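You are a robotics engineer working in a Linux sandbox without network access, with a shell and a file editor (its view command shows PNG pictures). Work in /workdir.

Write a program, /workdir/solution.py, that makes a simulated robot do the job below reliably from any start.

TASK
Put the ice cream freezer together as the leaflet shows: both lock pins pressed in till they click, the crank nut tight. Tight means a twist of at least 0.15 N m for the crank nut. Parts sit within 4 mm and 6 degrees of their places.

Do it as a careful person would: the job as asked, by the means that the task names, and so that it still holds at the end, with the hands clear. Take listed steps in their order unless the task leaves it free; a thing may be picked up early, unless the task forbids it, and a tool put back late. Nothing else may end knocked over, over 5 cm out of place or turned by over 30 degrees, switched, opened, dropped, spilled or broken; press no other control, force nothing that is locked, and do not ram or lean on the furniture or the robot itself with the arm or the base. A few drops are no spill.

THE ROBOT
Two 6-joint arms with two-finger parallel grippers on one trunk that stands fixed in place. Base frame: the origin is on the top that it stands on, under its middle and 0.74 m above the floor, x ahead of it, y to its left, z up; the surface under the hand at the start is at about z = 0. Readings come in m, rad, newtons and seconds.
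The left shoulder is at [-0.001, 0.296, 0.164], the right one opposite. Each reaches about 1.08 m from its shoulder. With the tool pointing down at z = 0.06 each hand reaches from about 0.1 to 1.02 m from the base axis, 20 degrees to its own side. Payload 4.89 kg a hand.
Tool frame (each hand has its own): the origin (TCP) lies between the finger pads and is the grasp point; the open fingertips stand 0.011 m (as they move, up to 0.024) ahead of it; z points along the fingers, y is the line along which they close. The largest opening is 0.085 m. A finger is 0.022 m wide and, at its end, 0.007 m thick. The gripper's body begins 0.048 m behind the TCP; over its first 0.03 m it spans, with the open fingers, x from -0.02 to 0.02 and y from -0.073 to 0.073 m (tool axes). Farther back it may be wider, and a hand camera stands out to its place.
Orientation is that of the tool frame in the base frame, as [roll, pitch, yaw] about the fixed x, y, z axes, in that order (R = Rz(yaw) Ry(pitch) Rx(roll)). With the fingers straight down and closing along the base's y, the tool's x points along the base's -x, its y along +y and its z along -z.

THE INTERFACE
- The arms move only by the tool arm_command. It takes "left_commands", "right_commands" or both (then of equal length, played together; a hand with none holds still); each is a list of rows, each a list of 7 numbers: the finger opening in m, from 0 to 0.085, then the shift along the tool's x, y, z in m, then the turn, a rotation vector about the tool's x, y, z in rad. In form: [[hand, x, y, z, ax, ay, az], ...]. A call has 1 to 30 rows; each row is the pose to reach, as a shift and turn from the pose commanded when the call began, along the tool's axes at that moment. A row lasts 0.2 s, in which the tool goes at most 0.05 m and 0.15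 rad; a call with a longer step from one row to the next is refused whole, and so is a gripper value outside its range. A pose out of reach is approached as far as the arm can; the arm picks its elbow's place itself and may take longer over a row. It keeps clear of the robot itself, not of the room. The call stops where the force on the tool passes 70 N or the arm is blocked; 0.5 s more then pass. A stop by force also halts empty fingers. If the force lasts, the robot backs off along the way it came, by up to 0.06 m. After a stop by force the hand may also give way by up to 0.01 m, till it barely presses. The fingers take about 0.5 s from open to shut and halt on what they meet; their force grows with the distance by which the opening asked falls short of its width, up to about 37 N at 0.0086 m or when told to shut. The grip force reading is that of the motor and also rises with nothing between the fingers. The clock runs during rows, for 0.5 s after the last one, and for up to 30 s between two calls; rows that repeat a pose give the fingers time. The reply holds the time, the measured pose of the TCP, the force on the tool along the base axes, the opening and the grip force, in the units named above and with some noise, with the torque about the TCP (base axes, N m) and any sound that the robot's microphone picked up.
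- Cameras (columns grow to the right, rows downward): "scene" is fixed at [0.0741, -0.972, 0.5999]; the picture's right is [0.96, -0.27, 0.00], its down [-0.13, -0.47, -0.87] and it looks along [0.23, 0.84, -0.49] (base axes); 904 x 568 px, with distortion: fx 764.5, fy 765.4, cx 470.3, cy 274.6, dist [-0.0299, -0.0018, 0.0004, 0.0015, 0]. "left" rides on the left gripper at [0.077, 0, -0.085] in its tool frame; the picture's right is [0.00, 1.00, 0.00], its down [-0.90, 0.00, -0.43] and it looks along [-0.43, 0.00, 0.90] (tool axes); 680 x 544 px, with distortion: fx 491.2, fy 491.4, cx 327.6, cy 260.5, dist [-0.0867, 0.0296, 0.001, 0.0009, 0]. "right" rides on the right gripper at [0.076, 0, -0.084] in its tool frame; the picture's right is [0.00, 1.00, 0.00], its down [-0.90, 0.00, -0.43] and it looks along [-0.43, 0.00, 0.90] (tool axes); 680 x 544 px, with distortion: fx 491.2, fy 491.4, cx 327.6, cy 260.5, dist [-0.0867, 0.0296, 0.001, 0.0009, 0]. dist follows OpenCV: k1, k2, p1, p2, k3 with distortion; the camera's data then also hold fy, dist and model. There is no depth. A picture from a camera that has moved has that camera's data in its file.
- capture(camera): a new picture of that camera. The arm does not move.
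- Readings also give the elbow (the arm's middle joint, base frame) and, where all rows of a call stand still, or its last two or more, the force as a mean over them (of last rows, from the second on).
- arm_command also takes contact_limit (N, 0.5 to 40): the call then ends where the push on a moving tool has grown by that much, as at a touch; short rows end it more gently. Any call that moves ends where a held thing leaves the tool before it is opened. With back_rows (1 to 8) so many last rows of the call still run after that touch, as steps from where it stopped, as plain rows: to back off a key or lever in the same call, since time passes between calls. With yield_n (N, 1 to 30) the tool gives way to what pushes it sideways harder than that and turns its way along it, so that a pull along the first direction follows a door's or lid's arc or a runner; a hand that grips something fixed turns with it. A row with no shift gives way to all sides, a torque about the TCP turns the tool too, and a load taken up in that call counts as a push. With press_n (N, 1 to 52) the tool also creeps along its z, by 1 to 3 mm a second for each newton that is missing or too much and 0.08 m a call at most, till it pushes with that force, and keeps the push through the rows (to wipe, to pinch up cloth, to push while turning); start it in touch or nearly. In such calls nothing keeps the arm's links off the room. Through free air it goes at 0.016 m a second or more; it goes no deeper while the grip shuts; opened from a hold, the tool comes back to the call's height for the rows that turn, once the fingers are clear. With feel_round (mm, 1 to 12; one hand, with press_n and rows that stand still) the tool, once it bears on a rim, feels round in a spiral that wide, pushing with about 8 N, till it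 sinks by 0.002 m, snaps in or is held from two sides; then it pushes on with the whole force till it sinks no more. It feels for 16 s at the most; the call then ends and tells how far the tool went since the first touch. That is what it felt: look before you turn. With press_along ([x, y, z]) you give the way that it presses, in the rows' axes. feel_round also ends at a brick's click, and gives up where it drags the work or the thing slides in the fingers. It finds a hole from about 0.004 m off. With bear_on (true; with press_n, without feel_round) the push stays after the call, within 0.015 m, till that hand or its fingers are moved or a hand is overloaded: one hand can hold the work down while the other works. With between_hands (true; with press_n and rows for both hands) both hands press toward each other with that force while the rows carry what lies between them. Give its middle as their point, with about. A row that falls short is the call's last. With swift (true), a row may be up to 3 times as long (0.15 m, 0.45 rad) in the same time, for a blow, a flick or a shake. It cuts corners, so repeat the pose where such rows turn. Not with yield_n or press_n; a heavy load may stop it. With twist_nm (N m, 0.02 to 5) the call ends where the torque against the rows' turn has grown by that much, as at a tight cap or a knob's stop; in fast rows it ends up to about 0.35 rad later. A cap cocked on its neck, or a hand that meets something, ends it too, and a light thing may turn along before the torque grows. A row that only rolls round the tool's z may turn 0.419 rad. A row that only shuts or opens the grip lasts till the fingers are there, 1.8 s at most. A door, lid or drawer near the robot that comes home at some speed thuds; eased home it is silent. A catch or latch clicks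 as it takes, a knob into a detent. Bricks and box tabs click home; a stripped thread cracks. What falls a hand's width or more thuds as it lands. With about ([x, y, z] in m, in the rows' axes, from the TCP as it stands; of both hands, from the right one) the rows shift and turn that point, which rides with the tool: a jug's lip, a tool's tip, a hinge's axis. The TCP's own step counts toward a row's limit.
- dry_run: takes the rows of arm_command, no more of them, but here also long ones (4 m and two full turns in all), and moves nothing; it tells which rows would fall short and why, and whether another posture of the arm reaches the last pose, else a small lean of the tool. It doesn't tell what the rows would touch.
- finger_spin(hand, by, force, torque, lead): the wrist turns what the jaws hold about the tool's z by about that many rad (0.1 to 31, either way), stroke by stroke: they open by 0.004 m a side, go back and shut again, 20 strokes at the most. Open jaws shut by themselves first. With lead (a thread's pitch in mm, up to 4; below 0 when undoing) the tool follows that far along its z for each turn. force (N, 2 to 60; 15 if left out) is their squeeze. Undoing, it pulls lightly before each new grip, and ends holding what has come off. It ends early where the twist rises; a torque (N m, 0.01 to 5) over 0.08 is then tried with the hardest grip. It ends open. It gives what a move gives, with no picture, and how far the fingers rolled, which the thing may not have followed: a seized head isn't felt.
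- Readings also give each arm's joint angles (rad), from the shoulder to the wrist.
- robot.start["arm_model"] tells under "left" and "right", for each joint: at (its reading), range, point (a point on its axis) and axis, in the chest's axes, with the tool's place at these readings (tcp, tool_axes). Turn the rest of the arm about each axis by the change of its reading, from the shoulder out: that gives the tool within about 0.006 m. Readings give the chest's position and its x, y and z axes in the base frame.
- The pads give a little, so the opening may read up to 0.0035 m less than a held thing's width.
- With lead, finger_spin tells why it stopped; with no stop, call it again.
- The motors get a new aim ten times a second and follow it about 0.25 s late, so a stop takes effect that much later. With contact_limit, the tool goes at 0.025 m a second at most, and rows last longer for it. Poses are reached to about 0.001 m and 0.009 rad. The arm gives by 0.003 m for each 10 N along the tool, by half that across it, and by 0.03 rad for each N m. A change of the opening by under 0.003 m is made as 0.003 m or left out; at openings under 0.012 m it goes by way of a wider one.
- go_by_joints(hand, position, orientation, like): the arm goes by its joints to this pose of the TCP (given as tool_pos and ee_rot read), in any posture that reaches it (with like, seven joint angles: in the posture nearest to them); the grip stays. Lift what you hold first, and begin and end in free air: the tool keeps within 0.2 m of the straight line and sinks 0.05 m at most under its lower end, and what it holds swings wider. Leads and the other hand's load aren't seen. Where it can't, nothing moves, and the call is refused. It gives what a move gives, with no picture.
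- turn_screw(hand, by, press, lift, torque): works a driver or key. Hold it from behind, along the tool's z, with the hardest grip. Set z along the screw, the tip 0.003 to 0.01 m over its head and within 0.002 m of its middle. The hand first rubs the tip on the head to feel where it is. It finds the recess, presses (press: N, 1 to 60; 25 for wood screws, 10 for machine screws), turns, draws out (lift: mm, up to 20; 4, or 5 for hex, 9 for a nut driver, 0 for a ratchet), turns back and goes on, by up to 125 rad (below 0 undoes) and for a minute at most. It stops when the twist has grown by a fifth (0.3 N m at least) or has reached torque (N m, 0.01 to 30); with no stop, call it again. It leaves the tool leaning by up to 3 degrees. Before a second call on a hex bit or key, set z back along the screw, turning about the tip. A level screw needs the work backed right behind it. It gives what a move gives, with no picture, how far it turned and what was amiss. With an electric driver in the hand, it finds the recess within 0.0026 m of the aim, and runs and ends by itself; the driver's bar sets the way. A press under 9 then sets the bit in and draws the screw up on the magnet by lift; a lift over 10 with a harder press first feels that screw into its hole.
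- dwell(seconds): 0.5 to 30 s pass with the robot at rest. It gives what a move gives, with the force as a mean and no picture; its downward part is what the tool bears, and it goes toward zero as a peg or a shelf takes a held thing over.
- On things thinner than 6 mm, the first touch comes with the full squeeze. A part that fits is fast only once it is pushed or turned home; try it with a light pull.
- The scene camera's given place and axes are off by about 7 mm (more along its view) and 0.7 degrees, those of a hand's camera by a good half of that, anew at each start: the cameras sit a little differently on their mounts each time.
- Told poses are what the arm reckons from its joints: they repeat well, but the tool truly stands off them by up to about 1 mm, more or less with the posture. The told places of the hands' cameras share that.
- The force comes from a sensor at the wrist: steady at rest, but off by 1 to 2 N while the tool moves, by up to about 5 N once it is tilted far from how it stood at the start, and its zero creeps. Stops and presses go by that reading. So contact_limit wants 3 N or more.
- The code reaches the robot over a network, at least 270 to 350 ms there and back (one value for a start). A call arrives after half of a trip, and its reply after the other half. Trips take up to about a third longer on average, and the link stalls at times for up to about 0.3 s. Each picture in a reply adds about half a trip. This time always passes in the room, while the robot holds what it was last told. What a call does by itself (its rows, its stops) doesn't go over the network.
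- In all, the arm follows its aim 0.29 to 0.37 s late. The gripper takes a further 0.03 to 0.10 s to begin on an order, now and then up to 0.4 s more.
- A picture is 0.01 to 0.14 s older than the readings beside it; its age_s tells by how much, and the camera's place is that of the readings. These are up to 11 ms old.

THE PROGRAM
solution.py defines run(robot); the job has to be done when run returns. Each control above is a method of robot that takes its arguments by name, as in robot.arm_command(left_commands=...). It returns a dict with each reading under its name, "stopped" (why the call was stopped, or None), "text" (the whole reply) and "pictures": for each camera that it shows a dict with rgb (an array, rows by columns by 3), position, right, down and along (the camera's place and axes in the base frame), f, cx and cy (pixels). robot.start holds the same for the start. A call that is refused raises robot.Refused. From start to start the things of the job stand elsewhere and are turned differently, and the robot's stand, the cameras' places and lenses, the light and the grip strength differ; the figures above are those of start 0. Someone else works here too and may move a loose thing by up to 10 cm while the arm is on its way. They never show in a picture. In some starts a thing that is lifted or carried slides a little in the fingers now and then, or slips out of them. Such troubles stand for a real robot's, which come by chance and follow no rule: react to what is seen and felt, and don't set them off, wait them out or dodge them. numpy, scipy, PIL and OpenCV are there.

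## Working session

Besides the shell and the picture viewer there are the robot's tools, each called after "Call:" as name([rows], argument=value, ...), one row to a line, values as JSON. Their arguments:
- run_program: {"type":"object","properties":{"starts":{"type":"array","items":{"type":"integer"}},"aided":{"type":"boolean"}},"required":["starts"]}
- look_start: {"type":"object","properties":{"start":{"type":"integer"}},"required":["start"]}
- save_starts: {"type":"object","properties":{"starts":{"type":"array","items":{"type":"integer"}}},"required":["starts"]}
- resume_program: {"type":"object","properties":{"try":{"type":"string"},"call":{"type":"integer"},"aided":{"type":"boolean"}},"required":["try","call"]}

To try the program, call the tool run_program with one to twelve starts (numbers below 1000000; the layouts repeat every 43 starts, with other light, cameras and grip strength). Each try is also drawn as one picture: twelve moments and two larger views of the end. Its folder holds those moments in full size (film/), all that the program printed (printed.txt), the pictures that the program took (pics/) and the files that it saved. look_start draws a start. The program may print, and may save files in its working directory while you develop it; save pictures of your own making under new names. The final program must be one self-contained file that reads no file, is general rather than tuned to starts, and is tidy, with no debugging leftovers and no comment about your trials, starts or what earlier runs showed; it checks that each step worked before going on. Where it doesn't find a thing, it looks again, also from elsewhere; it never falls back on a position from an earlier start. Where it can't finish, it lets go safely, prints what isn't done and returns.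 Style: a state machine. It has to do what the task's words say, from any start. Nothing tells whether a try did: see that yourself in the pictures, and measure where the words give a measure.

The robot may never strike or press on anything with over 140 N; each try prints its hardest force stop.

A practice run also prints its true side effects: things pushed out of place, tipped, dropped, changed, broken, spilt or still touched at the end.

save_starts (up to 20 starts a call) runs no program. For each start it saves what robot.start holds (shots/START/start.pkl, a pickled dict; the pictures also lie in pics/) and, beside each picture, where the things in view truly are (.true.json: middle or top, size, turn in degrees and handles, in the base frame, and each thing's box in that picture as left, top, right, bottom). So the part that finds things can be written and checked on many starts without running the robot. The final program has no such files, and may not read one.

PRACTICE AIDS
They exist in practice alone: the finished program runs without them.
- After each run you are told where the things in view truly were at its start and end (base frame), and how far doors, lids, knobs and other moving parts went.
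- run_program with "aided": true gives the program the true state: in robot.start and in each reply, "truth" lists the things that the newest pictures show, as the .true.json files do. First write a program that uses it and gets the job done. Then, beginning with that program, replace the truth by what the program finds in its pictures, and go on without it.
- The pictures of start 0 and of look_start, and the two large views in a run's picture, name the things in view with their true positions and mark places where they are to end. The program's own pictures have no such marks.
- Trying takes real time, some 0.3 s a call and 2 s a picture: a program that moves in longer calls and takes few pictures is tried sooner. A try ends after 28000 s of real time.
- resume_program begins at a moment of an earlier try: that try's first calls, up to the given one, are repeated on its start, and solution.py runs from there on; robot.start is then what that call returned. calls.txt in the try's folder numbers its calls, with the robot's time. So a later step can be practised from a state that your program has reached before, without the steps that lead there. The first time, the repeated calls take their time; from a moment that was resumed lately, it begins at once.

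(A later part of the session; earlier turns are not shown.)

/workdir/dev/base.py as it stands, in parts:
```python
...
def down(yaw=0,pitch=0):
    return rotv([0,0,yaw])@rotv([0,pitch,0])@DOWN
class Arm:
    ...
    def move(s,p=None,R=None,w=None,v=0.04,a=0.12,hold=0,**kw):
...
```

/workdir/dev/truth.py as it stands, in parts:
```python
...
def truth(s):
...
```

```bash
cd /workdir && cat solution.py && for f in dev/base.py dev/kin.py dev/geo.py dev/grid.py dev/truth.py dev/fing.py dev/cal.py; do echo "#### $f"; cat $f; done
```

```text
import numpy as np, cv2, pickle, time
from scipy.spatial.transform import Rotation as Rot
np.set_printoptions(precision=4,suppress=True,linewidth=150)
def rpy(r): return Rot.from_euler('xyz',r).as_matrix()
def rotv(v): return Rot.from_rotvec(v).as_matrix()
DOWN=np.diag([-1.,1,-1])
def down(yaw=0,pitch=0):
    return rotv([0,0,yaw])@rotv([0,pitch,0])@DOWN
class Arm:
    def __init__(s,robot,name):
        s.r=robot; s.n=name; s.last=robot.start; s.sync(); s.w=0.085
    def sync(s):
        s.p=np.array(s.last[s.n+'_tool_pos']); s.R=rpy(s.last[s.n+'_ee_rot'])
    def move(s,p=None,R=None,w=None,v=0.04,a=0.12,hold=0,**kw):
        p=s.p if p is None else np.array(p,float); R=s.R if R is None else R
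        if w is not None: s.w=w
        d=p-s.p; rv=Rot.from_matrix(s.R.T@R).as_rotvec()
        n=max(1,int(np.ceil(max(np.linalg.norm(d)/v,np.linalg.norm(rv)/a))))
        pts=[(s.p+d*(i+1)/n,s.R@rotv(rv*(i+1)/n)) for i in range(n)]+[(p,R)]*hold
        while pts:
            ch,pts=pts[:30],pts[30:]
            rows=[[s.w]+list(s.R.T@(q-s.p))+list(Rot.from_matrix(s.R.T@Q).as_rotvec()) for q,Q in ch]
            rows=[[float(x) for x in r] for r in rows]
            s.last=s.r.arm_command(**{s.n+'_commands':rows},**kw)
            s.p,s.R=ch[-1]
            if s.last['stopped']:
                print('STOP',s.last['stopped']); s.sync(); break
        return s.last
    def cam_at(s,target,dist,R):
        cam=np.array([0.0765,0,-0.0845]); al=np.array([-0.431,0,0.902])
        return np.array(target)-R@(cam+al*dist)
import numpy as np
from scipy.spatial.transform import Rotation as Rot
UP=np.array([0,0,1.])
class Kin:
    def __init__(s,start,name):
        m=start['arm_model'][name]; s.s=1 if name=='left' else -1
        s.base=np.array(m['point'][0])+np.array(start['chest position'])
        s.lim=np.delete(np.array(m['range']),2,0)
    def fk(s,q):
        q1,q2,q3,q4,q5,q6=q; psi=-s.s*q1
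        f=np.array([np.cos(psi),np.sin(psi),0]); m=np.array([-np.sin(psi),np.cos(psi),0]); n=-s.s*m
        E=s.base+0.007*n+0.425*(np.sin(q2)*f+np.cos(q2)*UP)
        W1=E+0.392*(np.sin(q2+q3)*f+np.cos(q2+q3)*UP); th=q2+q3-q4
        a=np.cos(th)*f-np.sin(th)*UP; W3=W1+0.127*n+0.1*a
        t=np.sin(q5)*np.cross(m,a)+np.cos(q5)*n
        x=-np.cos(q6)*a+s.s*np.sin(q6)*np.cross(t,a)
        return W3+0.242*t,np.c_[x,np.cross(t,x),t],E
    def ik(s,p,R):
        t=R[:,2]; d=p-0.242*t-s.base; h=np.hypot(d[0],d[1])
        if h<0.14: return None
        psi=np.arctan2(d[1],d[0])+s.s*np.arcsin(0.134/h)
        f=np.array([np.cos(psi),np.sin(psi),0]); m=np.array([-np.sin(psi),np.cos(psi),0]); n=-s.s*m
        q5=np.arccos(t@n); a=np.cross((t-np.cos(q5)*n)/np.sin(q5),m); th=np.arctan2(-a[2],a@f)
        r,z=d@f-0.1*np.cos(th),d[2]+0.1*np.sin(th)
        c=(r*r+z*z-0.425**2-0.392**2)/(2*0.425*0.392)
        if abs(c)>1: return None
        q3=np.arccos(c); q2=np.arctan2(r,z)-np.arctan2(0.392*np.sin(q3),0.425+0.392*c)
        q6=np.arctan2(s.s*R[:,0]@np.cross(t,a),-R[:,0]@a)
        return np.array([-s.s*psi,q2,q3,q2+q3-th,q5,q6])
SH=[]
def snap(robot,A,tag,r):
    c=robot.capture(camera=A.n); SH.append((tag,A.n,c['pictures'][A.n],{k:v for k,v in r.items() if k not in('truth','text')},c['truth']))
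def run(robot):
    L=Arm(robot,'left'); R=Arm(robot,'right')
    T={t['name']:t for t in robot.start['truth']}
    L.move([0.45,0.45,0.42]); R.move([0.45,-0.45,0.42])
    for A,s in ((L,1),(R,-1)):
        r=A.move([0.45,0.3*s,0.35],down(0,0.5),hold=2); snap(robot,A,'cal',r); A.move([0.45,0.45*s,0.42],down())
    def show(A,B,name,off,ztip,w0,w1,yaw,zc):
        s=1 if A is L else -1
        t=T[name]; a=np.radians(t['yaw']); c=np.array(t['centre']); c[:2]+=off*np.array([np.cos(a),np.sin(a)]) if name!='cream can' else [0,off]
        Q=down(yaw); p=np.array([c[0],c[1],ztip+0.024])
        A.move([p[0],p[1],0.4],Q,w=w0); A.move(p+[0,0,0.03]); A.move(p,v=0.01,hold=1)
        r=A.move(w=w1,hold=5); print(name,r[A.n+'_width'],r[A.n+'_finger_force'],r[A.n+'_ft_force'])
        A.move(p+[0,0,0.02],v=0.01); A.move([p[0],p[1],0.46]); r=A.move([0.45,0.0,0.46],hold=3); print('  held',r[A.n+'_width'],r[A.n+'_ft_force'],r[A.n+'_torque'])
        snap(robot,A,name+' own',r)
        tgt=np.array([0.45,-off if name=='cream can' else 0,0.46-p[2]+zc])
        for pitch in (-1.125,-1.6):
            V=down(s*1.0,pitch); r=B.move(B.cam_at(tgt,0.26 if name in('dasher','cream can') else 0.19,V),V,hold=2); snap(robot,B,name,r); print('  ',r[B.n+'_tool_pos'],B.p)
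        B.move([0.45,-0.45*s,0.42],down())
        A.move([p[0],p[1],0.46]); A.move(p+[0,0,0.02]); A.move(p,v=0.005,hold=1); A.move(w=w0,hold=4); A.move([p[0],p[1],0.42])
        A.move([0.45,0.45*s,0.42],down())
    show(R,L,'freezer crank',-0.0373,0.002,0.045,0,-1.43,0.02)
    show(R,L,'crank nut',0,0.011,0.05,0,0.59,0.01)
    show(L,R,'can lid',0,0.017,0.055,0,0,0.015)
    show(L,R,'dasher',0,0.16,0.04,0,0,0.08)
    show(L,R,'cream can',0.0445,0.128-0.025,0.03,0,0,0.06)
    V=down(1.0,-0.7); r=R.move([0.3,-0.2,0.4],V); r=R.move(R.cam_at([0.28,0.14,0.10],0.36,V),V,hold=2); snap(robot,R,'tub',r)
    pickle.dump((SH,robot.start),open('photos.pkl','wb'))
#### dev/base.py
import numpy as np, cv2, pickle, time
from scipy.spatial.transform import Rotation as Rot
np.set_printoptions(precision=4,suppress=True,linewidth=150)
def rpy(r): return Rot.from_euler('xyz',r).as_matrix()
def rotv(v): return Rot.from_rotvec(v).as_matrix()
DOWN=np.diag([-1.,1,-1])
def down(yaw=0,pitch=0):
    return rotv([0,0,yaw])@rotv([0,pitch,0])@DOWN
class Arm:
    def __init__(s,robot,name):
        s.r=robot; s.n=name; s.last=robot.start; s.sync(); s.w=0.085
    def sync(s):
        s.p=np.array(s.last[s.n+'_tool_pos']); s.R=rpy(s.last[s.n+'_ee_rot'])
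    def move(s,p=None,R=None,w=None,v=0.04,a=0.12,hold=0,**kw):
        p=s.p if p is None else np.array(p,float); R=s.R if R is None else R
        if w is not None: s.w=w
        d=p-s.p; rv=Rot.from_matrix(s.R.T@R).as_rotvec()
        n=max(1,int(np.ceil(max(np.linalg.norm(d)/v,np.linalg.norm(rv)/a))))
        pts=[(s.p+d*(i+1)/n,s.R@rotv(rv*(i+1)/n)) for i in range(n)]+[(p,R)]*hold
        while pts:
            ch,pts=pts[:30],pts[30:]
            rows=[[s.w]+list(s.R.T@(q-s.p))+list(Rot.from_matrix(s.R.T@Q).as_rotvec()) for q,Q in ch]
            rows=[[float(x) for x in r] for r in rows]
            s.last=s.r.arm_command(**{s.n+'_commands':rows},**kw)
            s.p,s.R=ch[-1]
            if s.last['stopped']:
                print('STOP',s.last['stopped']); s.sync(); break
        return s.last
    def cam_at(s,target,dist,R):
        cam=np.array([0.0765,0,-0.0845]); al=np.array([-0.431,0,0.902])
        return np.array(target)-R@(cam+al*dist)
#### dev/kin.py
import numpy as np
from scipy.spatial.transform import Rotation as Rot
UP=np.array([0,0,1.])
class Kin:
    def __init__(s,start,name):
        m=start['arm_model'][name]; s.s=1 if name=='left' else -1
        s.base=np.array(m['point'][0])+np.array(start['chest position'])
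        s.lim=np.delete(np.array(m['range']),2,0)
    def fk(s,q):
        q1,q2,q3,q4,q5,q6=q; psi=-s.s*q1
        f=np.array([np.cos(psi),np.sin(psi),0]); m=np.array([-np.sin(psi),np.cos(psi),0]); n=-s.s*m
        E=s.base+0.007*n+0.425*(np.sin(q2)*f+np.cos(q2)*UP)
        W1=E+0.392*(np.sin(q2+q3)*f+np.cos(q2+q3)*UP); th=q2+q3-q4
        a=np.cos(th)*f-np.sin(th)*UP; W3=W1+0.127*n+0.1*a
        t=np.sin(q5)*np.cross(m,a)+np.cos(q5)*n
        x=-np.cos(q6)*a+s.s*np.sin(q6)*np.cross(t,a)
        return W3+0.242*t,np.c_[x,np.cross(t,x),t],E
    def ik(s,p,R):
        t=R[:,2]; d=p-0.242*t-s.base; h=np.hypot(d[0],d[1])
        if h<0.14: return None
        psi=np.arctan2(d[1],d[0])+s.s*np.arcsin(0.134/h)
        f=np.array([np.cos(psi),np.sin(psi),0]); m=np.array([-np.sin(psi),np.cos(psi),0]); n=-s.s*m
        q5=np.arccos(t@n); a=np.cross((t-np.cos(q5)*n)/np.sin(q5),m); th=np.arctan2(-a[2],a@f)
        r,z=d@f-0.1*np.cos(th),d[2]+0.1*np.sin(th)
        c=(r*r+z*z-0.425**2-0.392**2)/(2*0.425*0.392)
        if abs(c)>1: return None
        q3=np.arccos(c); q2=np.arctan2(r,z)-np.arctan2(0.392*np.sin(q3),0.425+0.392*c)
        q6=np.arctan2(s.s*R[:,0]@np.cross(t,a),-R[:,0]@a)
        return np.array([-s.s*psi,q2,q3,q2+q3-th,q5,q6])
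#### dev/geo.py
import numpy as np, cv2, pickle
np.set_printoptions(precision=4,suppress=True,linewidth=150)
def KD(pic): return np.array([[pic['f'],0,pic['cx']],[0,pic['fy'],pic['cy']],[0,0,1]]),np.array(pic['dist'],float)
def RR(pic): return np.array([pic['right'],pic['down'],pic['along']])
def proj(pic,P):
    P=np.asarray(P,float); sh=P.shape[:-1]; K,D=KD(pic)
    Pc=(P.reshape(-1,3)-pic['position'])@RR(pic).T
    x=Pc[:,0]/Pc[:,2]; y=Pc[:,1]/Pc[:,2]; r2=x*x+y*y; k=1+D[0]*r2+D[1]*r2*r2+D[4]*r2**3
    u=x*k+2*D[2]*x*y+D[3]*(r2+2*x*x); v=y*k+D[2]*(r2+2*y*y)+2*D[3]*x*y
    return np.stack([u*K[0,0]+K[0,2],v*K[1,1]+K[1,2]],-1).reshape(*sh,2)
def rays(pic,uv):
    K,D=KD(pic); n=cv2.undistortPoints(np.asarray(uv,float).reshape(-1,1,2),K,D).reshape(-1,2)
    return np.c_[n,np.ones(len(n))]@RR(pic)
def onz(pic,uv,z):
    d=rays(pic,uv); return pic['position']+d*((z-pic['position'][2])/d[:,2])[:,None]
def plane(pic,o,u,v,ur,vr,res=0.0001,tick=0.005,gain=1.0):
    us=np.arange(ur[0],ur[1],res); vs=np.arange(vr[1],vr[0],-res)
    P=np.array(o)+us[None,:,None]*np.array(u)+vs[:,None,None]*np.array(v)
    q=proj(pic,P).astype(np.float32)
    im=cv2.remap(np.ascontiguousarray(pic['rgb'][:,:,::-1]),q[...,0],q[...,1],cv2.INTER_CUBIC)
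    im=np.clip(255*(im/255.)**(1/gain),0,255).astype(np.uint8)
    if tick:
      for t in np.arange(np.ceil(ur[0]/tick),ur[1]/tick):
        x=int((t*tick-ur[0])/res); cv2.line(im,(x,0),(x,10),(0,255,255)); cv2.putText(im,f'{t*tick*1000:.0f}',(x-8,24),0,0.4,(0,255,255))
        for t2 in np.arange(np.ceil(vr[0]/tick),vr[1]/tick):
            y=int((vr[1]-t2*tick)/res); im[y:y+2,x:x+2]=(0,255,255)
      for t in np.arange(np.ceil(vr[0]/tick),vr[1]/tick):
        y=int((vr[1]-t*tick)/res); cv2.line(im,(0,y),(10,y),(0,255,255)); cv2.putText(im,f'{t*tick*1000:.0f}',(12,y+4),0,0.4,(0,255,255))
    return im
def side(pic,c,ur,vr,**k):
    d=np.array([c[0],c[1],0])-pic['position']; d[2]=0; d/=np.linalg.norm(d)
    return plane(pic,[c[0],c[1],0],[d[1],-d[0],0],[0,0,1],ur,vr,**k)
def top(pic,c,z,ur,vr,yaw=0,**k):
    a=np.radians(yaw)
    return plane(pic,[c[0],c[1],z],[np.cos(a),np.sin(a),0],[-np.sin(a),np.cos(a),0],ur,vr,**k)
#### dev/grid.py
import sys,cv2,numpy as np
def grid(ims,cols,out='/workdir/dev/v.png',scale=1,rot=False):
    ims=[cv2.rotate(i,cv2.ROTATE_180) if rot else i for i in ims]
    h=max(i.shape[0] for i in ims); w=max(i.shape[1] for i in ims)
    ims=[cv2.copyMakeBorder(i,0,h-i.shape[0],0,w-i.shape[1],0) for i in ims]
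    while len(ims)%cols: ims.append(ims[0]*0)
    im=np.vstack([np.hstack(ims[i:i+cols]) for i in range(0,len(ims),cols)])
    if scale!=1: im=cv2.resize(im,None,fx=scale,fy=scale,interpolation=cv2.INTER_CUBIC if scale>1 else cv2.INTER_AREA)
    cv2.imwrite(out,im)
#### dev/truth.py
import json,glob
def truth(s):
    out={}
    for c in ('scene','left','right'):
        for f in glob.glob(f'/workdir/shots/{s}/pics/000_{c}.true.json'):
            cnt={}
            for t in json.load(open(f))['things']:
                key=(t['name'],tuple(t['centre']))
                out[key]=t
    return list(out.values())
if __name__=='__main__':
    import sys,collections
    by=collections.defaultdict(list)
    for s in range(33):
        for t in truth(s): by[t['name']].append((s,t))
    for n,l in by.items():
        print('==',n,len(l),set(tuple(t['size']) for s,t in l))
        print('  '+' | '.join(f"{s}:{t['centre'][0]:.2f},{t['centre'][1]:.2f},{t['centre'][2]*1000:.0f} y{t['yaw']:.0f}"+(f" t{t['tilt']}" if t['tilt'] else '') for s,t in l))
#### dev/fing.py
import sys; sys.path.insert(0,'/workdir/dev')
from geo import *; from ba import corr; from grid import grid
from scipy.spatial.transform import Rotation as Rot
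from scipy.optimize import least_squares
def toolpic(pic,r,h):
    R=Rot.from_euler('xyz',r[h+'_ee_rot']).as_matrix(); p=np.array(r[h+'_tool_pos'])
    q=dict(pic); q['position']=np.array([0.0765,0,-0.0845]); q['right'],q['down'],q['along']=NOM
    return q,R,p
a=0.4457; NOM=np.array([[0,1,0],[-np.cos(a),0,-np.sin(a)],[-np.sin(a),0,np.cos(a)]])
def tipz(w): return 0.0112+np.sqrt(0.057**2-(w/2-0.0052)**2)-np.sqrt(0.057**2-(0.0425-0.0052)**2)
def model(w,c):
    dy,th,dz,hw,dzt=c[:5]; z=tipz(w)+dz+(c[5] if 0.05<w<0.07 else c[6] if w<0.05 else 0); P=[];T=[];I=[];ID=[]
    for s in(-1,1):
        y=w/2+dy
        segs=[((hw,y+0.0015,z+dzt),(hw,y+th-0.0015,z+dzt),(0,0,-1),4),((hw,y+th,z-0.003),(hw,y+th,z-0.007),(0,-1,0),4),
              ((0.006,y,z),(-0.006,y,z),(0,0,-1),8),((-hw,y,z-0.006),(-hw,y,z-0.033),(1,0,0),12)]
        for k,(A,B,i,n) in enumerate(segs):
            A=np.array(A)*[1,s,1];B=np.array(B)*[1,s,1]; t=np.linspace(0,1,n)[:,None]
            P.append(A+(B-A)*t); T.append(np.tile((B-A)/np.linalg.norm(B-A),(n,1))); I.append(np.tile(np.array(i)*[1,s,1],(n,1))); ID+=[k]*n
    return np.vstack(P),np.vstack(T),np.vstack(I),np.array(ID)
def meas(pic,g,P,T,I,reach):
    u=proj(pic,P); t=proj(pic,P+T*1e-4)-u; t/=np.linalg.norm(t,axis=1)[:,None]; n=t[:,::-1]*[1,-1]
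    n*=-np.sign(((proj(pic,P+I*1e-4)-u)*n).sum(1))[:,None]
    s=np.arange(-reach-2,reach+2.01,0.25)
    prof=np.mean([cv2.remap(g,*(u[:,None]+t[:,None]*k+n[:,None]*s[None,:,None]).astype(np.float32).transpose(2,0,1),cv2.INTER_LINEAR) for k in(-1,0,1)],0)
    from scipy.ndimage import gaussian_filter1d
    d=gaussian_filter1d(prof,3,axis=1,order=1)*4; k=d[:,8:-8].argmax(1)+8; i=np.arange(len(k))
    a,b,c=d[i,k-1],d[i,k],d[i,k+1]; off=s[k]+0.25*np.clip(0.5*(a-c)/(a-2*b+c-1e-9),-1,1)
    return u+n*off[:,None],n,b
if __name__=='__main__':
    HE=pickle.load(open('dev/handeye.pkl','rb')); D=[]
    for s in (5,16,31):
        SH,st=pickle.load(open(f'runs/007_start{s}/photos.pkl','rb'))
        for h in('left','right'):
            S=[a for a in SH if a[1]==h]; obs=[]
            pos=[];rot=[]
            for a in S:
                q,R,p=toolpic(a[2],a[3],h); pos.append(R.T@(a[2]['position']-p)); rot.append(RR(a[2])@R)
            q['position']=np.mean(pos,0); q['right'],q['down'],q['along']=Rot.from_matrix(rot).mean().as_matrix()
            if s==5: print(q['position'],np.std(pos,0),RR(q))
            G=[a[2]['rgb'].astype(np.float32).mean(2) for a in S]
            obs=[(0.0851,G[0]),(0.0851,G[3]),(0.0851,G[5]),(0.0851,G[7]),(0.0851,G[9])]+[(a[3][h+'_width'],g) for a,g in zip(S,G) if a[0]=='fing'][1:]
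            D.append((s,h,q,obs))
    c=np.array([0,0.0075,0,0.011,0,0,0]); X=np.array([HE[d[0],d[1]] for d in D])
    for it,reach in enumerate((25,12,6,3,2,2)):
        M=[[meas(corr(d[2],x),g,*model(w,c)[:3],reach) for w,g in d[3]] for d,x in zip(D,X)]
        def res(v,split=False):
            cc=v[:7]; out=[]
            for k,(d,m) in enumerate(zip(D,M)):
                p=corr(d[2],v[7+6*k:13+6*k])
                for (w,g),(u,n,b) in zip(d[3],m): out.append(((proj(p,model(w,cc)[0])-u)*n).sum(1)*(b>6))
            if split: return out
            pri=(cc-[0,0.0075,0,0.011,0,0,0])/np.array([1e-5,1e-3,1e-5,3e-4,1e-5,1e-3,1e-3])*(1 if it>1 else 10)
            return np.concatenate(out+[pri])
        r=least_squares(res,np.r_[c,X.ravel()],loss='soft_l1' if it<3 else 'cauchy',f_scale=max(0.3,reach/8),x_scale=1e-3); c=r.x[:7]; X=r.x[7:].reshape(-1,6)
    print(c*1000,np.median(abs(r.fun)))
    for d,x in zip(D,X): print(d[:2],x*1000,(x-HE[d[0],d[1]])*1000)
    o=np.array(res(r.x,True)).reshape(6,7,2,-1); print(np.median(o[:,:5],axis=(0,1,2)).round(2)); print(np.median(o[:,6],axis=(0,1)).round(2))
    pickle.dump({d[:2]:x for d,x in zip(D,X)},open('dev/fingeye.pkl','wb'))
    ims=[]
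    for w,g in D[0][3][4:]:
        im=cv2.cvtColor(cv2.resize(g.astype(np.uint8),None,fx=2,fy=2),cv2.COLOR_GRAY2BGR)
        for u in proj(corr(D[0][2],X[0]),model(w,c)[0]): cv2.circle(im,tuple((u*2+.5).round().astype(int)),1,(0,0,255),-1)
        ims.append(im[560:,150:1200])
    grid(ims,2)
#### dev/cal.py
import sys; sys.path.insert(0,'/workdir/dev')
from fing import *
C=np.array([0,1.5189,0,10.9,-3.34,-0.305,-0.586])*1e-3
def calibrate(pics):
    q=dict(pics[0]); q['position']=np.array([0.0768,0,-0.0845]); q['right'],q['down'],q['along']=NOM
    G=[p['rgb'].astype(np.float32).mean(2) for p in pics]; x=np.zeros(6); P,T,I,ID=model(0.0851,C)
    for reach in (40,25,12,6,3,2,2):
        m=[meas(corr(q,x),g,P,T,I,reach) for g in G]
        r=least_squares(lambda v:np.concatenate([((proj(corr(q,v),P)-u)*n).sum(1)*(b>6)*(ID!=1) for u,n,b in m]+[v/0.02]),x,loss='soft_l1',f_scale=max(.3,reach/8),x_scale=1e-3); x=r.x
    return x
def fix(pic,r,h,x):
    q=dict(pic); Rt=RR(pic).T@NOM; q['position']=np.array(r[h+'_tool_pos'])+Rt@[0.0768,0,-0.0845]; return corr(q,x)
def start0():
    SH=pickle.load(open('/workdir/runs/005_start0/photos.pkl','rb'))
    xl=calibrate([SH[i][1] for i in (5,6)]); xr=calibrate([SH[i][1] for i in (10,12,14)])
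    return [fix(s[1],s[3],*(('left',xl) if i<7 else ('right',xr))) for i,s in enumerate(SH)]
```

View /workdir/start0/pics/000_scene.png

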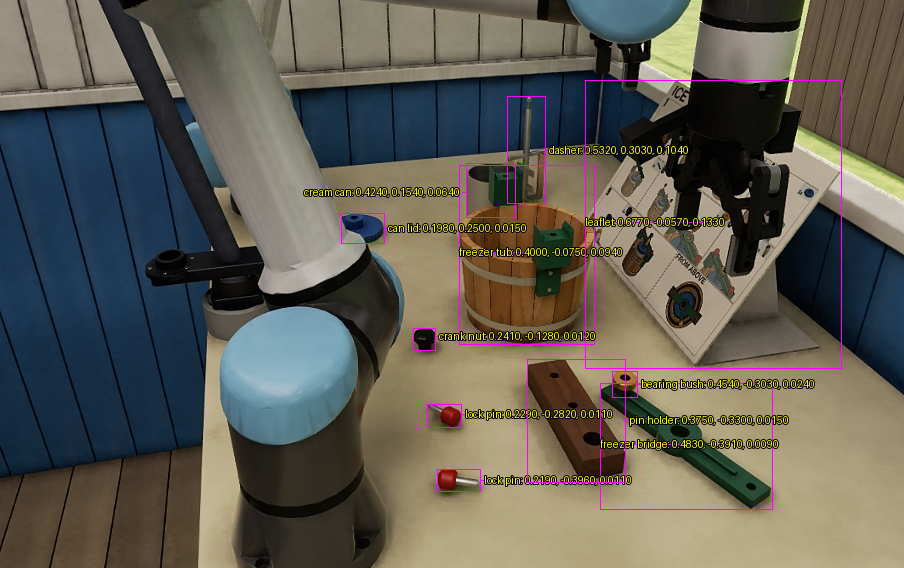

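```bash
cd /workdir && cat dev/leaf.py && ls runs/004_start0 runs/004_start0/pics runs/005_start0/pics && python -c "
import pickle
s=pickle.load(open('shots/0/start.pkl','rb'))
print(s.keys())
print(s['arm_model'])
print(s['text'][:1500])
print({k:(v if k!='rgb' else v.shape) for k,v in s['pictures']['left'].items()})
"; cat shots/0/pics/000_scene.true.json | head -c 2500
```

```text
import sys,pickle,cv2,numpy as np
sys.path.insert(0,'dev')
from truth import truth
def proj(pic,P):
    P=np.asarray(P,float).reshape(-1,3)
    R=np.array([pic['right'],pic['down'],pic['along']])
    K=np.array([[pic['f'],0,pic['cx']],[0,pic['fy'],pic['cy']],[0,0,1]])
    Pc=(P-pic['position'])@R.T
    return cv2.projectPoints(Pc,np.zeros(3),np.zeros(3),K,np.array(pic['dist'],float))[0].reshape(-1,2)
ims=[]
for s in range(33):
    d=pickle.load(open(f'shots/{s}/start.pkl','rb')); T=[t for t in truth(s) if t['name']=='leaflet'][0]
    tub=[t for t in truth(s) if t['name']=='freezer tub'][0]
    c=np.array(T['centre']); a=np.radians(T['yaw']); u=np.array([np.cos(a),np.sin(a),0]); v=np.array([-np.sin(a),np.cos(a),0])
    up=v*0.185+np.array([0,0,0.265]); up/=np.linalg.norm(up)
    g=np.mgrid[0:200,0:200]/200*0.13-0.065
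    P=c+u*0.125-up*0.108+g[1][...,None]*u-g[0][...,None]*up
    pic=d['pictures']['scene']; q=proj(pic,P).reshape(200,200,2).astype(np.float32)
    im=cv2.remap(pic['rgb'][:,:,::-1],q[...,0],q[...,1],cv2.INTER_CUBIC)
    cv2.putText(im,f"{s} {tub['yaw']:.0f}",(3,195),0,0.6,(255,0,255),2); ims.append(im)
ims+=[ims[0]*0]*2
cv2.imwrite('dev/v.png',np.vstack([np.hstack(ims[i:i+7]) for i in range(0,35,7)]))
runs/004_start0:
calls.txt
film
film.png
pics
printed.txt
solution.py

runs/004_start0/pics:
000_left.json
000_left.png
000_right.json
000_right.png
000_scene.json
000_scene.png
005_right.json
005_right.png
007_right.json
007_right.png
010_right.json
010_right.png
012_right.json
012_right.png

runs/005_start0/pics:
000_left.json
000_left.png
000_right.json
000_right.png
000_scene.json
000_scene.png
006_left.json
006_left.png
009_left.json
009_left.png
014_left.json
014_left.png
019_left.json
019_left.png
024_left.json
024_left.png
029_left.json
029_left.png
034_left.json
034_left.png
042_right.json
042_right.png
044_right.json
044_right.png
047_right.json
047_right.png
052_right.json
052_right.png
057_right.json
057_right.png
062_right.json
062_right.png
067_right.json
067_right.png
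072_right.json
072_right.png
077_right.json
077_right.png
dict_keys(['stopped', 'text', 'time_s', 'left_tool_pos', 'left_ee_rot', 'left_ft_force', 'left_torque', 'left_width', 'left_finger_force', 'left_joint angles', 'left_elbow', 'right_tool_pos', 'right_ee_rot', 'right_ft_force', 'right_torque', 'right_width', 'right_finger_force', 'right_joint angles', 'right_elbow', 'chest position', 'chest axes', 'pictures', 'arm_model'])
{'left': {'at': [0.45885, 0.31765, 0.0, 1.27112, 1.58912, 1.57045, 0.45937], 'range': [[-2.96706, 2.96706], [-1.65806, 1.95477], [0.0, 0.0], [0.03491, 2.86234], [-1.15192, 4.76475], [-2.96706, 2.96706], [-3.05433, 3.05433]], 'point': [[0.06, 0.42, 0.0], [-0.0011, 0.2963, 0.0], [-0.0011, 0.2963, 0.0], [0.1759, 0.3549, 0.4038], [0.5273, 0.1813, 0.3967], [0.471, 0.0675, 0.3967], [0.5607, 0.0231, 0.2968]], 'axis': [[0.0, 0.0, -1.0], [0.443, 0.8965, 0.0], [0.0, 0.0, 0.0], [0.443, 0.8965, 0.0], [-0.443, -0.8965, 0.0], [0.8965, -0.443, 0.0005], [-0.0002, 0.0006, 1.0]], 'slides': [False, False, False, False, False, False, False], 'tcp': [0.5608, 0.023, 0.1547], 'tool_axes': [[-1.0, -0.0006, -0.0002], [-0.0006, 1.0, -0.0006], [0.0002, -0.0006, -1.0]]}, 'right': {'at': [-0.42726, -0.32254, 0.0, 1.96786, 1.64532, 1.57027, -0.42726], 'range': [[-2.96706, 2.96706], [-1.65806, 1.95477], [0.0, 0.0], [0.03491, 2.86234], [-1.15192, 4.76475], [-2.96706, 2.96706], [-3.05433, 3.05433]], 'point': [[0.06, -0.42, 0.0], [0.1172, -0.2944, 0.0], [0.1172, -0.2944, 0.0], [-0.0597, -0.3578, 0.4031], [0.2961, -0.5198, 0.3739], [0.3487, -0.4042, 0.3739], [0.4397, -0.4456, 0.2739]], 'axis': [[0.0, 0.0, 1.0], [0.4144, 0.9101, 0.0], [0.0, 0.0, 0.0], [0.4144, 0.9101, 0.0], [-0.4144, -0.9101, 0.0], [-0.9101, 0.4144, 0.0], [0.0002, 0.0006, -1.0]], 'slides': [False, False, False, False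, False, False, False], 'tcp': [0.4398, -0.4455, 0.1319], 'tool_axes': [[-1.0, 0.0001, -0.0002], [0.0001, 1.0, 0.0006], [0.0002, 0.0006, -1.0]]}}
time_s: 0.0
left_tool_pos: [0.5607, 0.0232, 0.3188]
left_ee_rot: [3.141, 0.0, -3.14]
left_ft_force: [0.0, 0.0, 0.0]
left_torque: [0.0, 0.0, 0.0]
left_width: 0.0851
left_finger_force: 0.0
left_joint angles: [0.459, 0.318, 0.0, 1.271, 1.59, 1.571, 0.459]
left_elbow: [0.1759, 0.355, 0.5681]
right_tool_pos: [0.4397, -0.4454, 0.2958]
right_ee_rot: [-3.142, 0.0, 3.141]
right_ft_force: [0.0, 0.0, 0.0]
right_torque: [0.0, 0.0, 0.0]
right_width: 0.0851
right_finger_force: 0.0
right_joint angles: [-0.428, -0.323, 0.0, 1.967, 1.646, 1.571, -0.428]
right_elbow: [-0.0602, -0.358, 0.5669]
chest position: [-0.0001, 0.0001, 0.1642]
chest axes: [[1.0, 0.0004, 0.0], [-0.0004, 1.0, 0.0], [0.0, 0.0, 1.0]]
{'position': array([0.4833, 0.0236, 0.4029]), 'right': array([-1.e-04,  1.e+00, -2.e-04]), 'down': array([9.022e-01, 1.000e-04, 4.312e-01]), 'along': array([ 4.312e-01, -2.000e-04, -9.022e-01]), 'f': 491.2, 'cx': 327.6, 'cy': 260.5, 'fy': 491.4, 'dist': array([-0.0867,  0.0296,  0.001 ,  0.0009,  0.    ]), 'model': 'radial', 'age_s': 0.044, 'rgb': (544, 680, 3)}
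{"time_s": 0.0, "things": [{"name": "freezer tub", "centre": [0.4, -0.075, 0.094], "size": [0.228, 0.185, 0.187], "yaw": -90.0, "tilt": 0, "foot_top_z": [0.0, 0.187], "box": [459, 165, 594, 344]}, {"name": "cream can", "centre": [0.424, 0.154, 0.064], "size": [0.092, 0.092, 0.128], "yaw": -72.0, "tilt": 0, "foot_top_z": [0.0, 0.128], "box": [466, 163, 515, 217]}, {"name": "dasher", "centre": [0.532, 0.303, 0.104], "size": [0.082, 0.082, 0.208], "yaw": -166.0, "tilt": 0, "foot_top_z": [0.0, 0.208], "box": [507, 96, 545, 203]}, {"name": "can lid", "centre": [0.198, 0.25, 0.015], "size": [0.1, 0.1, 0.03], "yaw": -161.0, "tilt": 0, "foot_top_z": [0.0, 0.03], "box": [341, 213, 384, 243]}, {"name": "freezer bridge", "centre": [0.483, -0.391, 0.009], "size": [0.228, 0.05, 0.018], "yaw": -70.0, "tilt": 0, "foot_top_z": [0.0, 0.018], "box": [600, 383, 772, 509]}, {"name": "bearing bush", "centre": [0.454, -0.303, 0.024], "size": [0.03, 0.03, 0.023], "yaw": 6.0, "tilt": 0, "foot_top_z": [0.012, 0.035], "box": [612, 371, 637, 397]}, {"name": "lock pin", "centre": [0.229, -0.282, 0.011], "size": [0.022, 0.022, 0.045], "yaw": 128.0, "tilt": 90, "foot_top_z": [0.0, 0.022], "box": [427, 404, 461, 427]}, {"name": "lock pin", "centre": [0.219, -0.396, 0.011], "size": [0.022, 0.022, 0.045], "yaw": -25.0, "tilt": 90, "foot_top_z": [0.0, 0.022], "box": [437, 469, 480, 491]}, {"name": "crank nut", "centre": [0.241, -0.128, 0.012], "size": [0.03, 0.03, 0.024], "yaw": -26.0, "tilt": 0, "foot_top_z": [0.0, 0.024], "box": [413, 328, 435, 350]}, {"name": "leaflet", "centre": [0.677, -0.057, 0.133], "size": [0.42, 0.193, 0.265], "yaw": -91.0, "tilt": 0, "foot_top_z": [0.0, 0.265], "box": [585, 80, 841, 368]}, {"name": "pin holder", "centre": [0.375, -0.33, 0.015], "size": [0.18, 0.05, 0.03], "yaw":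 -90.0, "tilt": 0, "foot_top_z": [0.0, 0.03], "box": [527, 359, 625, 482]}]}
```

View /workdir/runs/004_start0/pics/007_right.png

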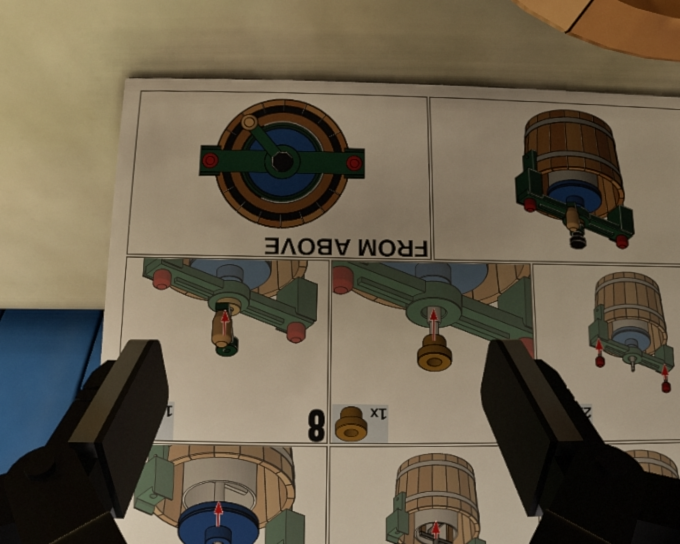

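```bash
cd /workdir && python - <<'E'
import sys; sys.path.insert(0,'dev')
from truth import truth
for s in range(33):
    T=truth(s)
    short={'freezer tub':'tub','cream can':'can','dasher':'dash','can lid':'lid','freezer bridge':'brg','bearing bush':'bush','lock pin':'pin','crank nut':'nut','leaflet':'leaf','pin holder':'hold','freezer crank':'crank'}
    print(s,' '.join(f"{short[t['name']]}({t['centre'][0]*100:.0f},{t['centre'][1]*100:.0f}"+(f";{t['yaw']:.0f}" if short[t['name']] in('tub','brg','pin','crank','hold') else '')+(f" t{t['tilt']}" if t['tilt'] and short[t['name']]!='pin' else '')+")" for t in sorted(T,key=lambda t:list(short).index(t['name']))))
E
```

```text
0 tub(40,-8;-90) can(42,15) dash(53,30) lid(20,25) brg(48,-39;-70) bush(45,-30) pin(23,-28;128) pin(22,-40;-25) nut(24,-13) leaf(68,-6) hold(38,-33;-90)
1 tub(32,4;179) can(45,25) dash(45,47) lid(29,27) brg(46,-21;-85) bush(49,-22 t69) pin(66,-18;-19) pin(60,-18;-58) nut(27,-15) leaf(68,9) hold(38,-18;-90) crank(11,-14;-139)
2 tub(32,7;-92) can(11,5) dash(33,42) lid(43,30) brg(45,-22;-80) bush(16,-11) pin(22,-11;-33) pin(21,-37;124) nut(26,-25) leaf(63,8) hold(32,-18;-90) crank(8,-17;-38)
3 tub(22,-3;-88) can(44,2) dash(43,29) lid(27,28) brg(55,-34;-148) bush(49,-33) pin(36,-49;-40) pin(38,-9;147) nut(23,-42) leaf(67,3) hold(38,-28;-90) crank(18,-24;-1)
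4 tub(22,0;178) can(50,22) dash(30,39) lid(11,19) brg(51,-11;-91) bush(57,-21 t180) pin(23,-33;-140) pin(22,-16;94) nut(30,-32) leaf(68,1) hold(38,-23;-90) crank(12,-15;22)
5 tub(30,12;22) can(46,34) dash(46,49) lid(29,37) brg(49,-23;-103) bush(22,-22) pin(15,-29;-25) pin(51,-4;-2) nut(29,-26) leaf(68,10) hold(38,-13;-90) crank(17,-4;1)
6 tub(30,13;169) can(49,33) dash(44,49) lid(23,32) brg(14,-21;-167) bush(15,-26) pin(30,-28;17) pin(49,5;89) nut(16,-31) leaf(69,16) hold(38,-13;-90) crank(18,-7;15)
7 tub(33,1;6) can(46,23) dash(37,41) lid(20,25) brg(53,-36;98) bush(45,-37) pin(28,-41;-91) nut(31,-28) leaf(68,6) crank(22,-20;170)
8 tub(30,-2;-89) can(39,21) dash(32,35) lid(19,19) brg(46,-16;-82) bush(40,-17) pin(15,-26;20) nut(11,-16) leaf(63,-2) hold(32,-28;-90) crank(12,4;126)
9 tub(38,-13;89) can(43,8) dash(48,27) lid(24,12) brg(51,-38;-97) bush(38,-57) pin(19,-28;13) nut(16,-53) leaf(67,-10) crank(19,-15;105)
10 tub(28,14;-165) can(49,31) dash(45,48) lid(32,45) brg(18,-36;82) bush(24,-3) pin(50,-14;15) pin(22,-16;-61) nut(30,-17) leaf(67,12) crank(45,-28;-82)
11 tub(36,-6;-89) can(37,17) dash(45,36) lid(20,16) brg(51,-23;-89) bush(40,-49) pin(30,-24;97) pin(23,-39;62) nut(44,-25) leaf(69,0)
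12 tub(19,4;79) can(38,11) dash(23,37) lid(38,26) brg(50,-17;-86) bush(38,-25) pin(33,-41;-111) pin(35,-0;-174) nut(31,-15) leaf(66,2) hold(42,-21;-87) crank(18,-33;-76)
13 tub(29,9;-32) can(43,32) dash(26,40) lid(44,47) brg(46,-22;-79) bush(17,-32) pin(48,12;-40) pin(37,-36;-68) nut(10,-20) leaf(63,11) crank(11,-10;150)
14 tub(32,1;-97) can(25,39) dash(26,24) lid(6,15) brg(49,-32;-127) pin(22,-39;123) pin(36,-22;-166) nut(16,-0) leaf(56,6) hold(28,-23;-90) crank(14,-17;30)
15 tub(42,6;-172) can(16,4) dash(50,31) lid(15,26) brg(51,-20;-98) bush(32,-30) pin(21,-21;100) pin(30,-23;148) nut(46,-35) leaf(67,5) hold(38,-23;-90) crank(26,-1;-84)
16 tub(37,-1;-90) can(49,30) dash(54,44) lid(22,22) brg(49,-27;100) bush(28,-43) pin(24,-25;-134) pin(51,10;-62) nut(21,-45) leaf(68,8) hold(38,-23;-90) crank(18,6;14)
17 tub(22,9;-65) can(44,21) dash(46,43) brg(45,-20;-87) bush(52,-14 t180) pin(44,-5;-165) pin(26,-41;120) nut(29,-15) leaf(65,17) crank(23,-23;121)
18 tub(24,-1;113) can(43,12) dash(41,35) brg(55,-39;169) bush(41,-28) pin(41,-8;-36) pin(25,-38;-48) nut(23,-28) leaf(64,-2) hold(37,-33;-92) crank(23,-22;-180)
19 tub(34,5;136) can(50,14) dash(38,21) brg(48,-46;-98) bush(44,-50 t69) pin(40,-7;-72) pin(60,-47;41) nut(31,-28) leaf(68,-14) hold(38,-43;-90) crank(40,-18;109)
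20 tub(27,3;67) can(49,23) dash(49,6) lid(22,28) brg(54,-37;111) bush(35,-33 t69) pin(44,-3;-105) pin(28,-35;14) nut(23,-36) leaf(68,3) hold(38,-27;-70) crank(23,-25;74)
21 tub(25,9;171) can(39,31) dash(30,52) lid(2,18) brg(46,-11;89) bush(16,-28) pin(8,-28;152) pin(25,-20;-52) nut(25,-28) leaf(63,11) hold(32,-18;-90) crank(19,-8;-2)
22 tub(23,0;-71) can(45,12) dash(47,30) lid(22,24) brg(54,-38;9) bush(23,-34 t69) pin(50,-23;141) pin(48,-10;-75) nut(34,-21) leaf(66,4) crank(34,-50;26)
23 tub(40,2;-80) can(43,27) dash(58,36) brg(48,-32;-89) bush(30,-19) pin(42,-30;75) pin(61,-28;1) nut(25,-44) leaf(67,2) hold(38,-23;-90) crank(37,-43;149)
24 tub(27,-7;-173) can(44,14) dash(53,34) lid(19,16) brg(44,-35;-88) bush(44,-33) pin(22,-35;-111) pin(10,-11;-31) nut(51,-25) leaf(66,-11) hold(38,-33;-90) crank(28,-26;29)
25 tub(37,9;-88) can(53,51) dash(39,39) lid(23,30) brg(50,-20;-73) bush(29,-30) pin(51,-2;-106) pin(30,-44;145) nut(15,-5) leaf(68,10) hold(38,-18;-90) crank(28,-12;165)
26 tub(40,1;-82) can(44,21) dash(51,40) lid(19,16) brg(53,-29;-172) bush(29,-41) pin(29,-26;88) pin(14,-29;76) nut(9,-15) leaf(68,6) hold(38,-23;-90) crank(16,3;149)
27 tub(28,16;-6) can(36,36) dash(61,47) lid(31,51) brg(16,-22;-136) bush(48,-11) pin(35,-26;35) pin(23,-7;-42) nut(28,0) leaf(68,17) hold(38,-13;-90) crank(53,-1;124)
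28 tub(38,12;-2) can(44,32) dash(42,44) lid(29,42) brg(48,-15;-72) bush(50,-24) pin(24,-13;-40) pin(34,-27;-153) nut(22,-20) leaf(67,24) hold(38,-13;-90) crank(33,-35;4)
29 tub(37,3;-90) can(16,14) dash(41,24) lid(24,32) brg(52,-31;-120) bush(21,-36) pin(54,-8;-27) pin(51,1;-4) nut(29,-15) leaf(69,6) hold(38,-23;-90) crank(21,-27;153)
30 tub(40,2;-82) can(40,31) dash(42,48) lid(17,16) brg(49,-26;-84) bush(32,-43) pin(18,-4;-40) pin(28,-32;-80) nut(31,-20) leaf(67,9) hold(38,-23;-90) crank(15,-23;107)
31 tub(32,2;-86) can(42,27) dash(43,43) lid(21,27) brg(50,-26;-101) bush(55,-30 t180) pin(22,-42;-168) pin(38,-43;30) nut(29,-26) leaf(65,11) hold(38,-23;-90) crank(21,-17;4)
32 tub(42,9;-67) can(18,33) dash(48,40) lid(15,17) brg(47,-26;-104) bush(19,-8) pin(17,-26;-65) pin(30,-41;-76) nut(30,-21) leaf(68,11) hold(38,-23;-90) crank(14,-17;-60)
```

```bash
cd /workdir && cp solution.py dev/explore008.py && cat > dev/x1.py <<'E'
def show(tag,r,h):
    print(tag,'| pos',np.array(r[h+'_tool_pos']),'F',r[h+'_ft_force'],'T',r[h+'_torque'],'w',r[h+'_width'],'stop',r['stopped'],{k:v for k,v in r.items() if not k.startswith(('left_','right_','chest')) and k not in('text','truth','pictures','stopped')})
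def things(r):
    T={}
    for t in r['truth']: T.setdefault(t['name'],[]).append(t)
    return T
def look(robot,A,names):
    T=things(robot.capture(camera=A.n))
    for n in names: print('   truth',n,[(t['centre'],t['yaw'],t['tilt'],t['foot_top_z']) for t in T.get(n,[])])
    return T
def pick(A,c,ztip,w0,R,high=0.42):
    p=np.array([c[0],c[1],ztip+0.024])
    A.move([p[0],p[1],high],R,w=w0); A.move(p+[0,0,0.03]); A.move(p,v=0.01,hold=1)
    r=A.move(w=0,hold=5); show('grip',r,A.n)
    A.move(p+[0,0,0.02],v=0.01); A.move([p[0],p[1],high])
def put(A,c,z0,z1,R,w,high=0.42,lim=5):
    A.move([c[0],c[1],high],R); r=A.move([c[0],c[1],z0],hold=2); show('above',r,A.n)
    r=A.move([c[0],c[1],z1],v=0.003,contact_limit=lim); show('down',r,A.n)
    r=A.r.dwell(seconds=0.5); show('dwell',r,A.n)
    A.move(w=w,hold=4); A.move(A.p+[0,0,0.03],v=0.01); A.move([c[0],c[1],high])
def run(robot):
    L=Arm(robot,'left'); R=Arm(robot,'right')
    T=things(robot.start); C={k:np.array(v[0]['centre']) for k,v in T.items()}
    tub=C['freezer tub']; ty=np.radians(T['freezer tub'][0]['yaw'])
    L.move([0.45,0.42,0.42]); R.move([0.4,-0.45,0.42])
    off=np.array([0.0445,0,0]); Q=down(np.pi/2)
    pick(L,C['cream can']-off,0.108,0.02,Q)
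    put(L,tub-off,0.19,0.13,Q,0.02); look(robot,L,['cream can','freezer tub'])
    pick(L,C['dasher'],0.168,0.04,down(),0.46)
    put(L,tub,0.25,0.19,down(),0.03,0.46); look(robot,L,['cream can','dasher'])
    pick(L,C['can lid'],0.021,0.055,down())
    put(L,tub,0.285,0.16,down(),0.05); look(robot,L,['cream can','dasher','can lid'])
    L.move([0.4,0.45,0.42])
    by=np.radians(T['freezer bridge'][0]['yaw'])
    pick(R,C['freezer bridge'],0.004,0.07,down(by))
    put(R,tub,0.265,0.19,down(ty),0.07); look(robot,R,['cream can','dasher','can lid','freezer bridge','freezer tub'])
    R.move([0.4,-0.2,0.42],down())
E
cat dev/base.py dev/x1.py > solution.py
```

```text
(no output)
```

Call:
run_program(starts=[25], aided=true)

```text
start 25: the program ran to its end; ended at 138 s after 61 calls; force stops 0; side effects: none; picture: runs/009_start25/film.png
truly, at the start (base frame, m): freezer tub middle [0.367, 0.086, 0.094], turned -88.0 degrees; cream can middle [0.534, 0.508, 0.064], turned 146.0 degrees; dasher middle [0.387, 0.39, 0.104], turned -98.0 degrees; can lid middle [0.234, 0.296, 0.015], turned 80.0 degrees; freezer bridge middle [0.499, -0.205, 0.009], turned -73.0 degrees; bearing bush middle [0.294, -0.303, 0.012], turned -10.0 degrees; freezer crank middle [0.28, -0.116, 0.026], turned 165.0 degrees; lock pin middle [0.513, -0.016, 0.011], turned -106.0 degrees; lock pin middle [0.304, -0.441, 0.011], turned 145.0 degrees; crank nut middle [0.152, -0.054, 0.012], turned -142.0 degrees; leaflet middle [0.681, 0.095, 0.133], turned -90.0 degrees; pin holder middle [0.375, -0.18, 0.015], turned -90.0 degrees
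truly, at the end (base frame, m): freezer tub middle [0.367, 0.086, 0.094], turned -88.0 degrees; cream can middle [0.366, 0.085, 0.08], turned 146.0 degrees; dasher middle [0.366, 0.084, 0.124], turned -92.0 degrees; can lid middle [0.234, 0.296, 0.015], turned 80.0 degrees; freezer bridge middle [0.493, -0.208, 0.009], turned -55.0 degrees; bearing bush middle [0.294, -0.303, 0.012], turned -10.0 degrees; freezer crank middle [0.28, -0.116, 0.026], turned 165.0 degrees; lock pin middle [0.513, -0.016, 0.011], turned -106.0 degrees; lock pin middle [0.304, -0.441, 0.011], turned 145.0 degrees; crank nut middle [0.152, -0.054, 0.012], turned -142.0 degrees; pin holder middle [0.375, -0.18, 0.015], turned -90.0 degrees
by as much as was asked; the commanded pose now lies on the row's line, as far along as the tool got
down | pos [0.3667 0.0866 0.2518] F [-0.2, -0.7, 0.1] T [0.13, 0.01, 0.01] w 0.0 stop stopped in row 9 (left hand): the force on the tool changed by as much as was asked; the commanded pose now lies on the row's line, as far along as the tool got {'time_s': 94.0, "left joints allow a turn about the tool's z of": [3.491, -2.443], 'stopped in row 9 (left hand)': "the force on the tool changed by as much as was asked; the commanded pose now lies on the row's line, as far along as the tool got"}
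dwell | pos [0.3667 0.0865 0.2518] F [0.1, -0.9, -0.8] T [0.14, 0.02, 0.0] w 0.0 stop None {'time_s': 95.2}
   truth cream can [([0.366, 0.085, 0.08], 146.0, 0, [0.016, 0.144])]
   truth dasher [([0.367, 0.085, 0.124], -97.0, 0, [0.02, 0.228])]
   truth can lid [([0.234, 0.296, 0.015], 80.0, 0, [0.0, 0.03])]
grip | pos [ 0.4991 -0.2053  0.0281] F [-0.8, -0.4, 0.7] T [0.06, -0.09, 0.01] w 0.05 stop None {'time_s': 115.2, "right joints allow a turn about the tool's z of": [1.571, -4.363]}
STOP stopped in row 10 (right hand): the held thing left the tool; the commanded pose is now the measured one
above | pos [0.3671 0.0855 0.2649] F [0.1, 0.0, 0.5] T [0.0, 0.03, 0.03] w 0.0 stop None {'time_s': 124.1, "right joints allow a turn about the tool's z of": [0.698, -5.236]}
STOP stopped in row 7 (right hand): the force on the tool changed by as much as was asked; the commanded pose now lies on the row's line, as far along as the tool got
down | pos [0.3671 0.0856 0.2517] F [-0.2, 0.0, 1.5] T [0.0, -0.03, 0.02] w 0.0 stop stopped in row 7 (right hand): the force on the tool changed by as much as was asked; the commanded pose now lies on the row's line, as far along as the tool got {'time_s': 126.4, "right joints allow a turn about the tool's z of": [0.698, -5.236], 'stopped in row 7 (right hand)': "the force on the tool changed by as much as was asked; the commanded pose now lies on the row's line, as far along as the tool got"}
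dwell | pos [0.3671 0.0856 0.2517] F [-0.2, -0.1, 1.0] T [0.0, -0.02, 0.02] w 0.0 stop None {'time_s': 127.7}
   truth cream can [([0.366, 0.085, 0.08], 146.0, 0, [0.016, 0.144])]
   truth dasher [([0.366, 0.084, 0.124], -92.0, 0, [0.02, 0.228])]
   truth can lid [([0.234, 0.296, 0.015], 80.0, 0, [0.0, 0.03])]
   truth freezer bridge [([0.493, -0.208, 0.009], -55.0, 0, [0.0, 0.018])]
   truth freezer tub [([0.367, 0.086, 0.094], -88.0, 0, [0.0, 0.187])]
```

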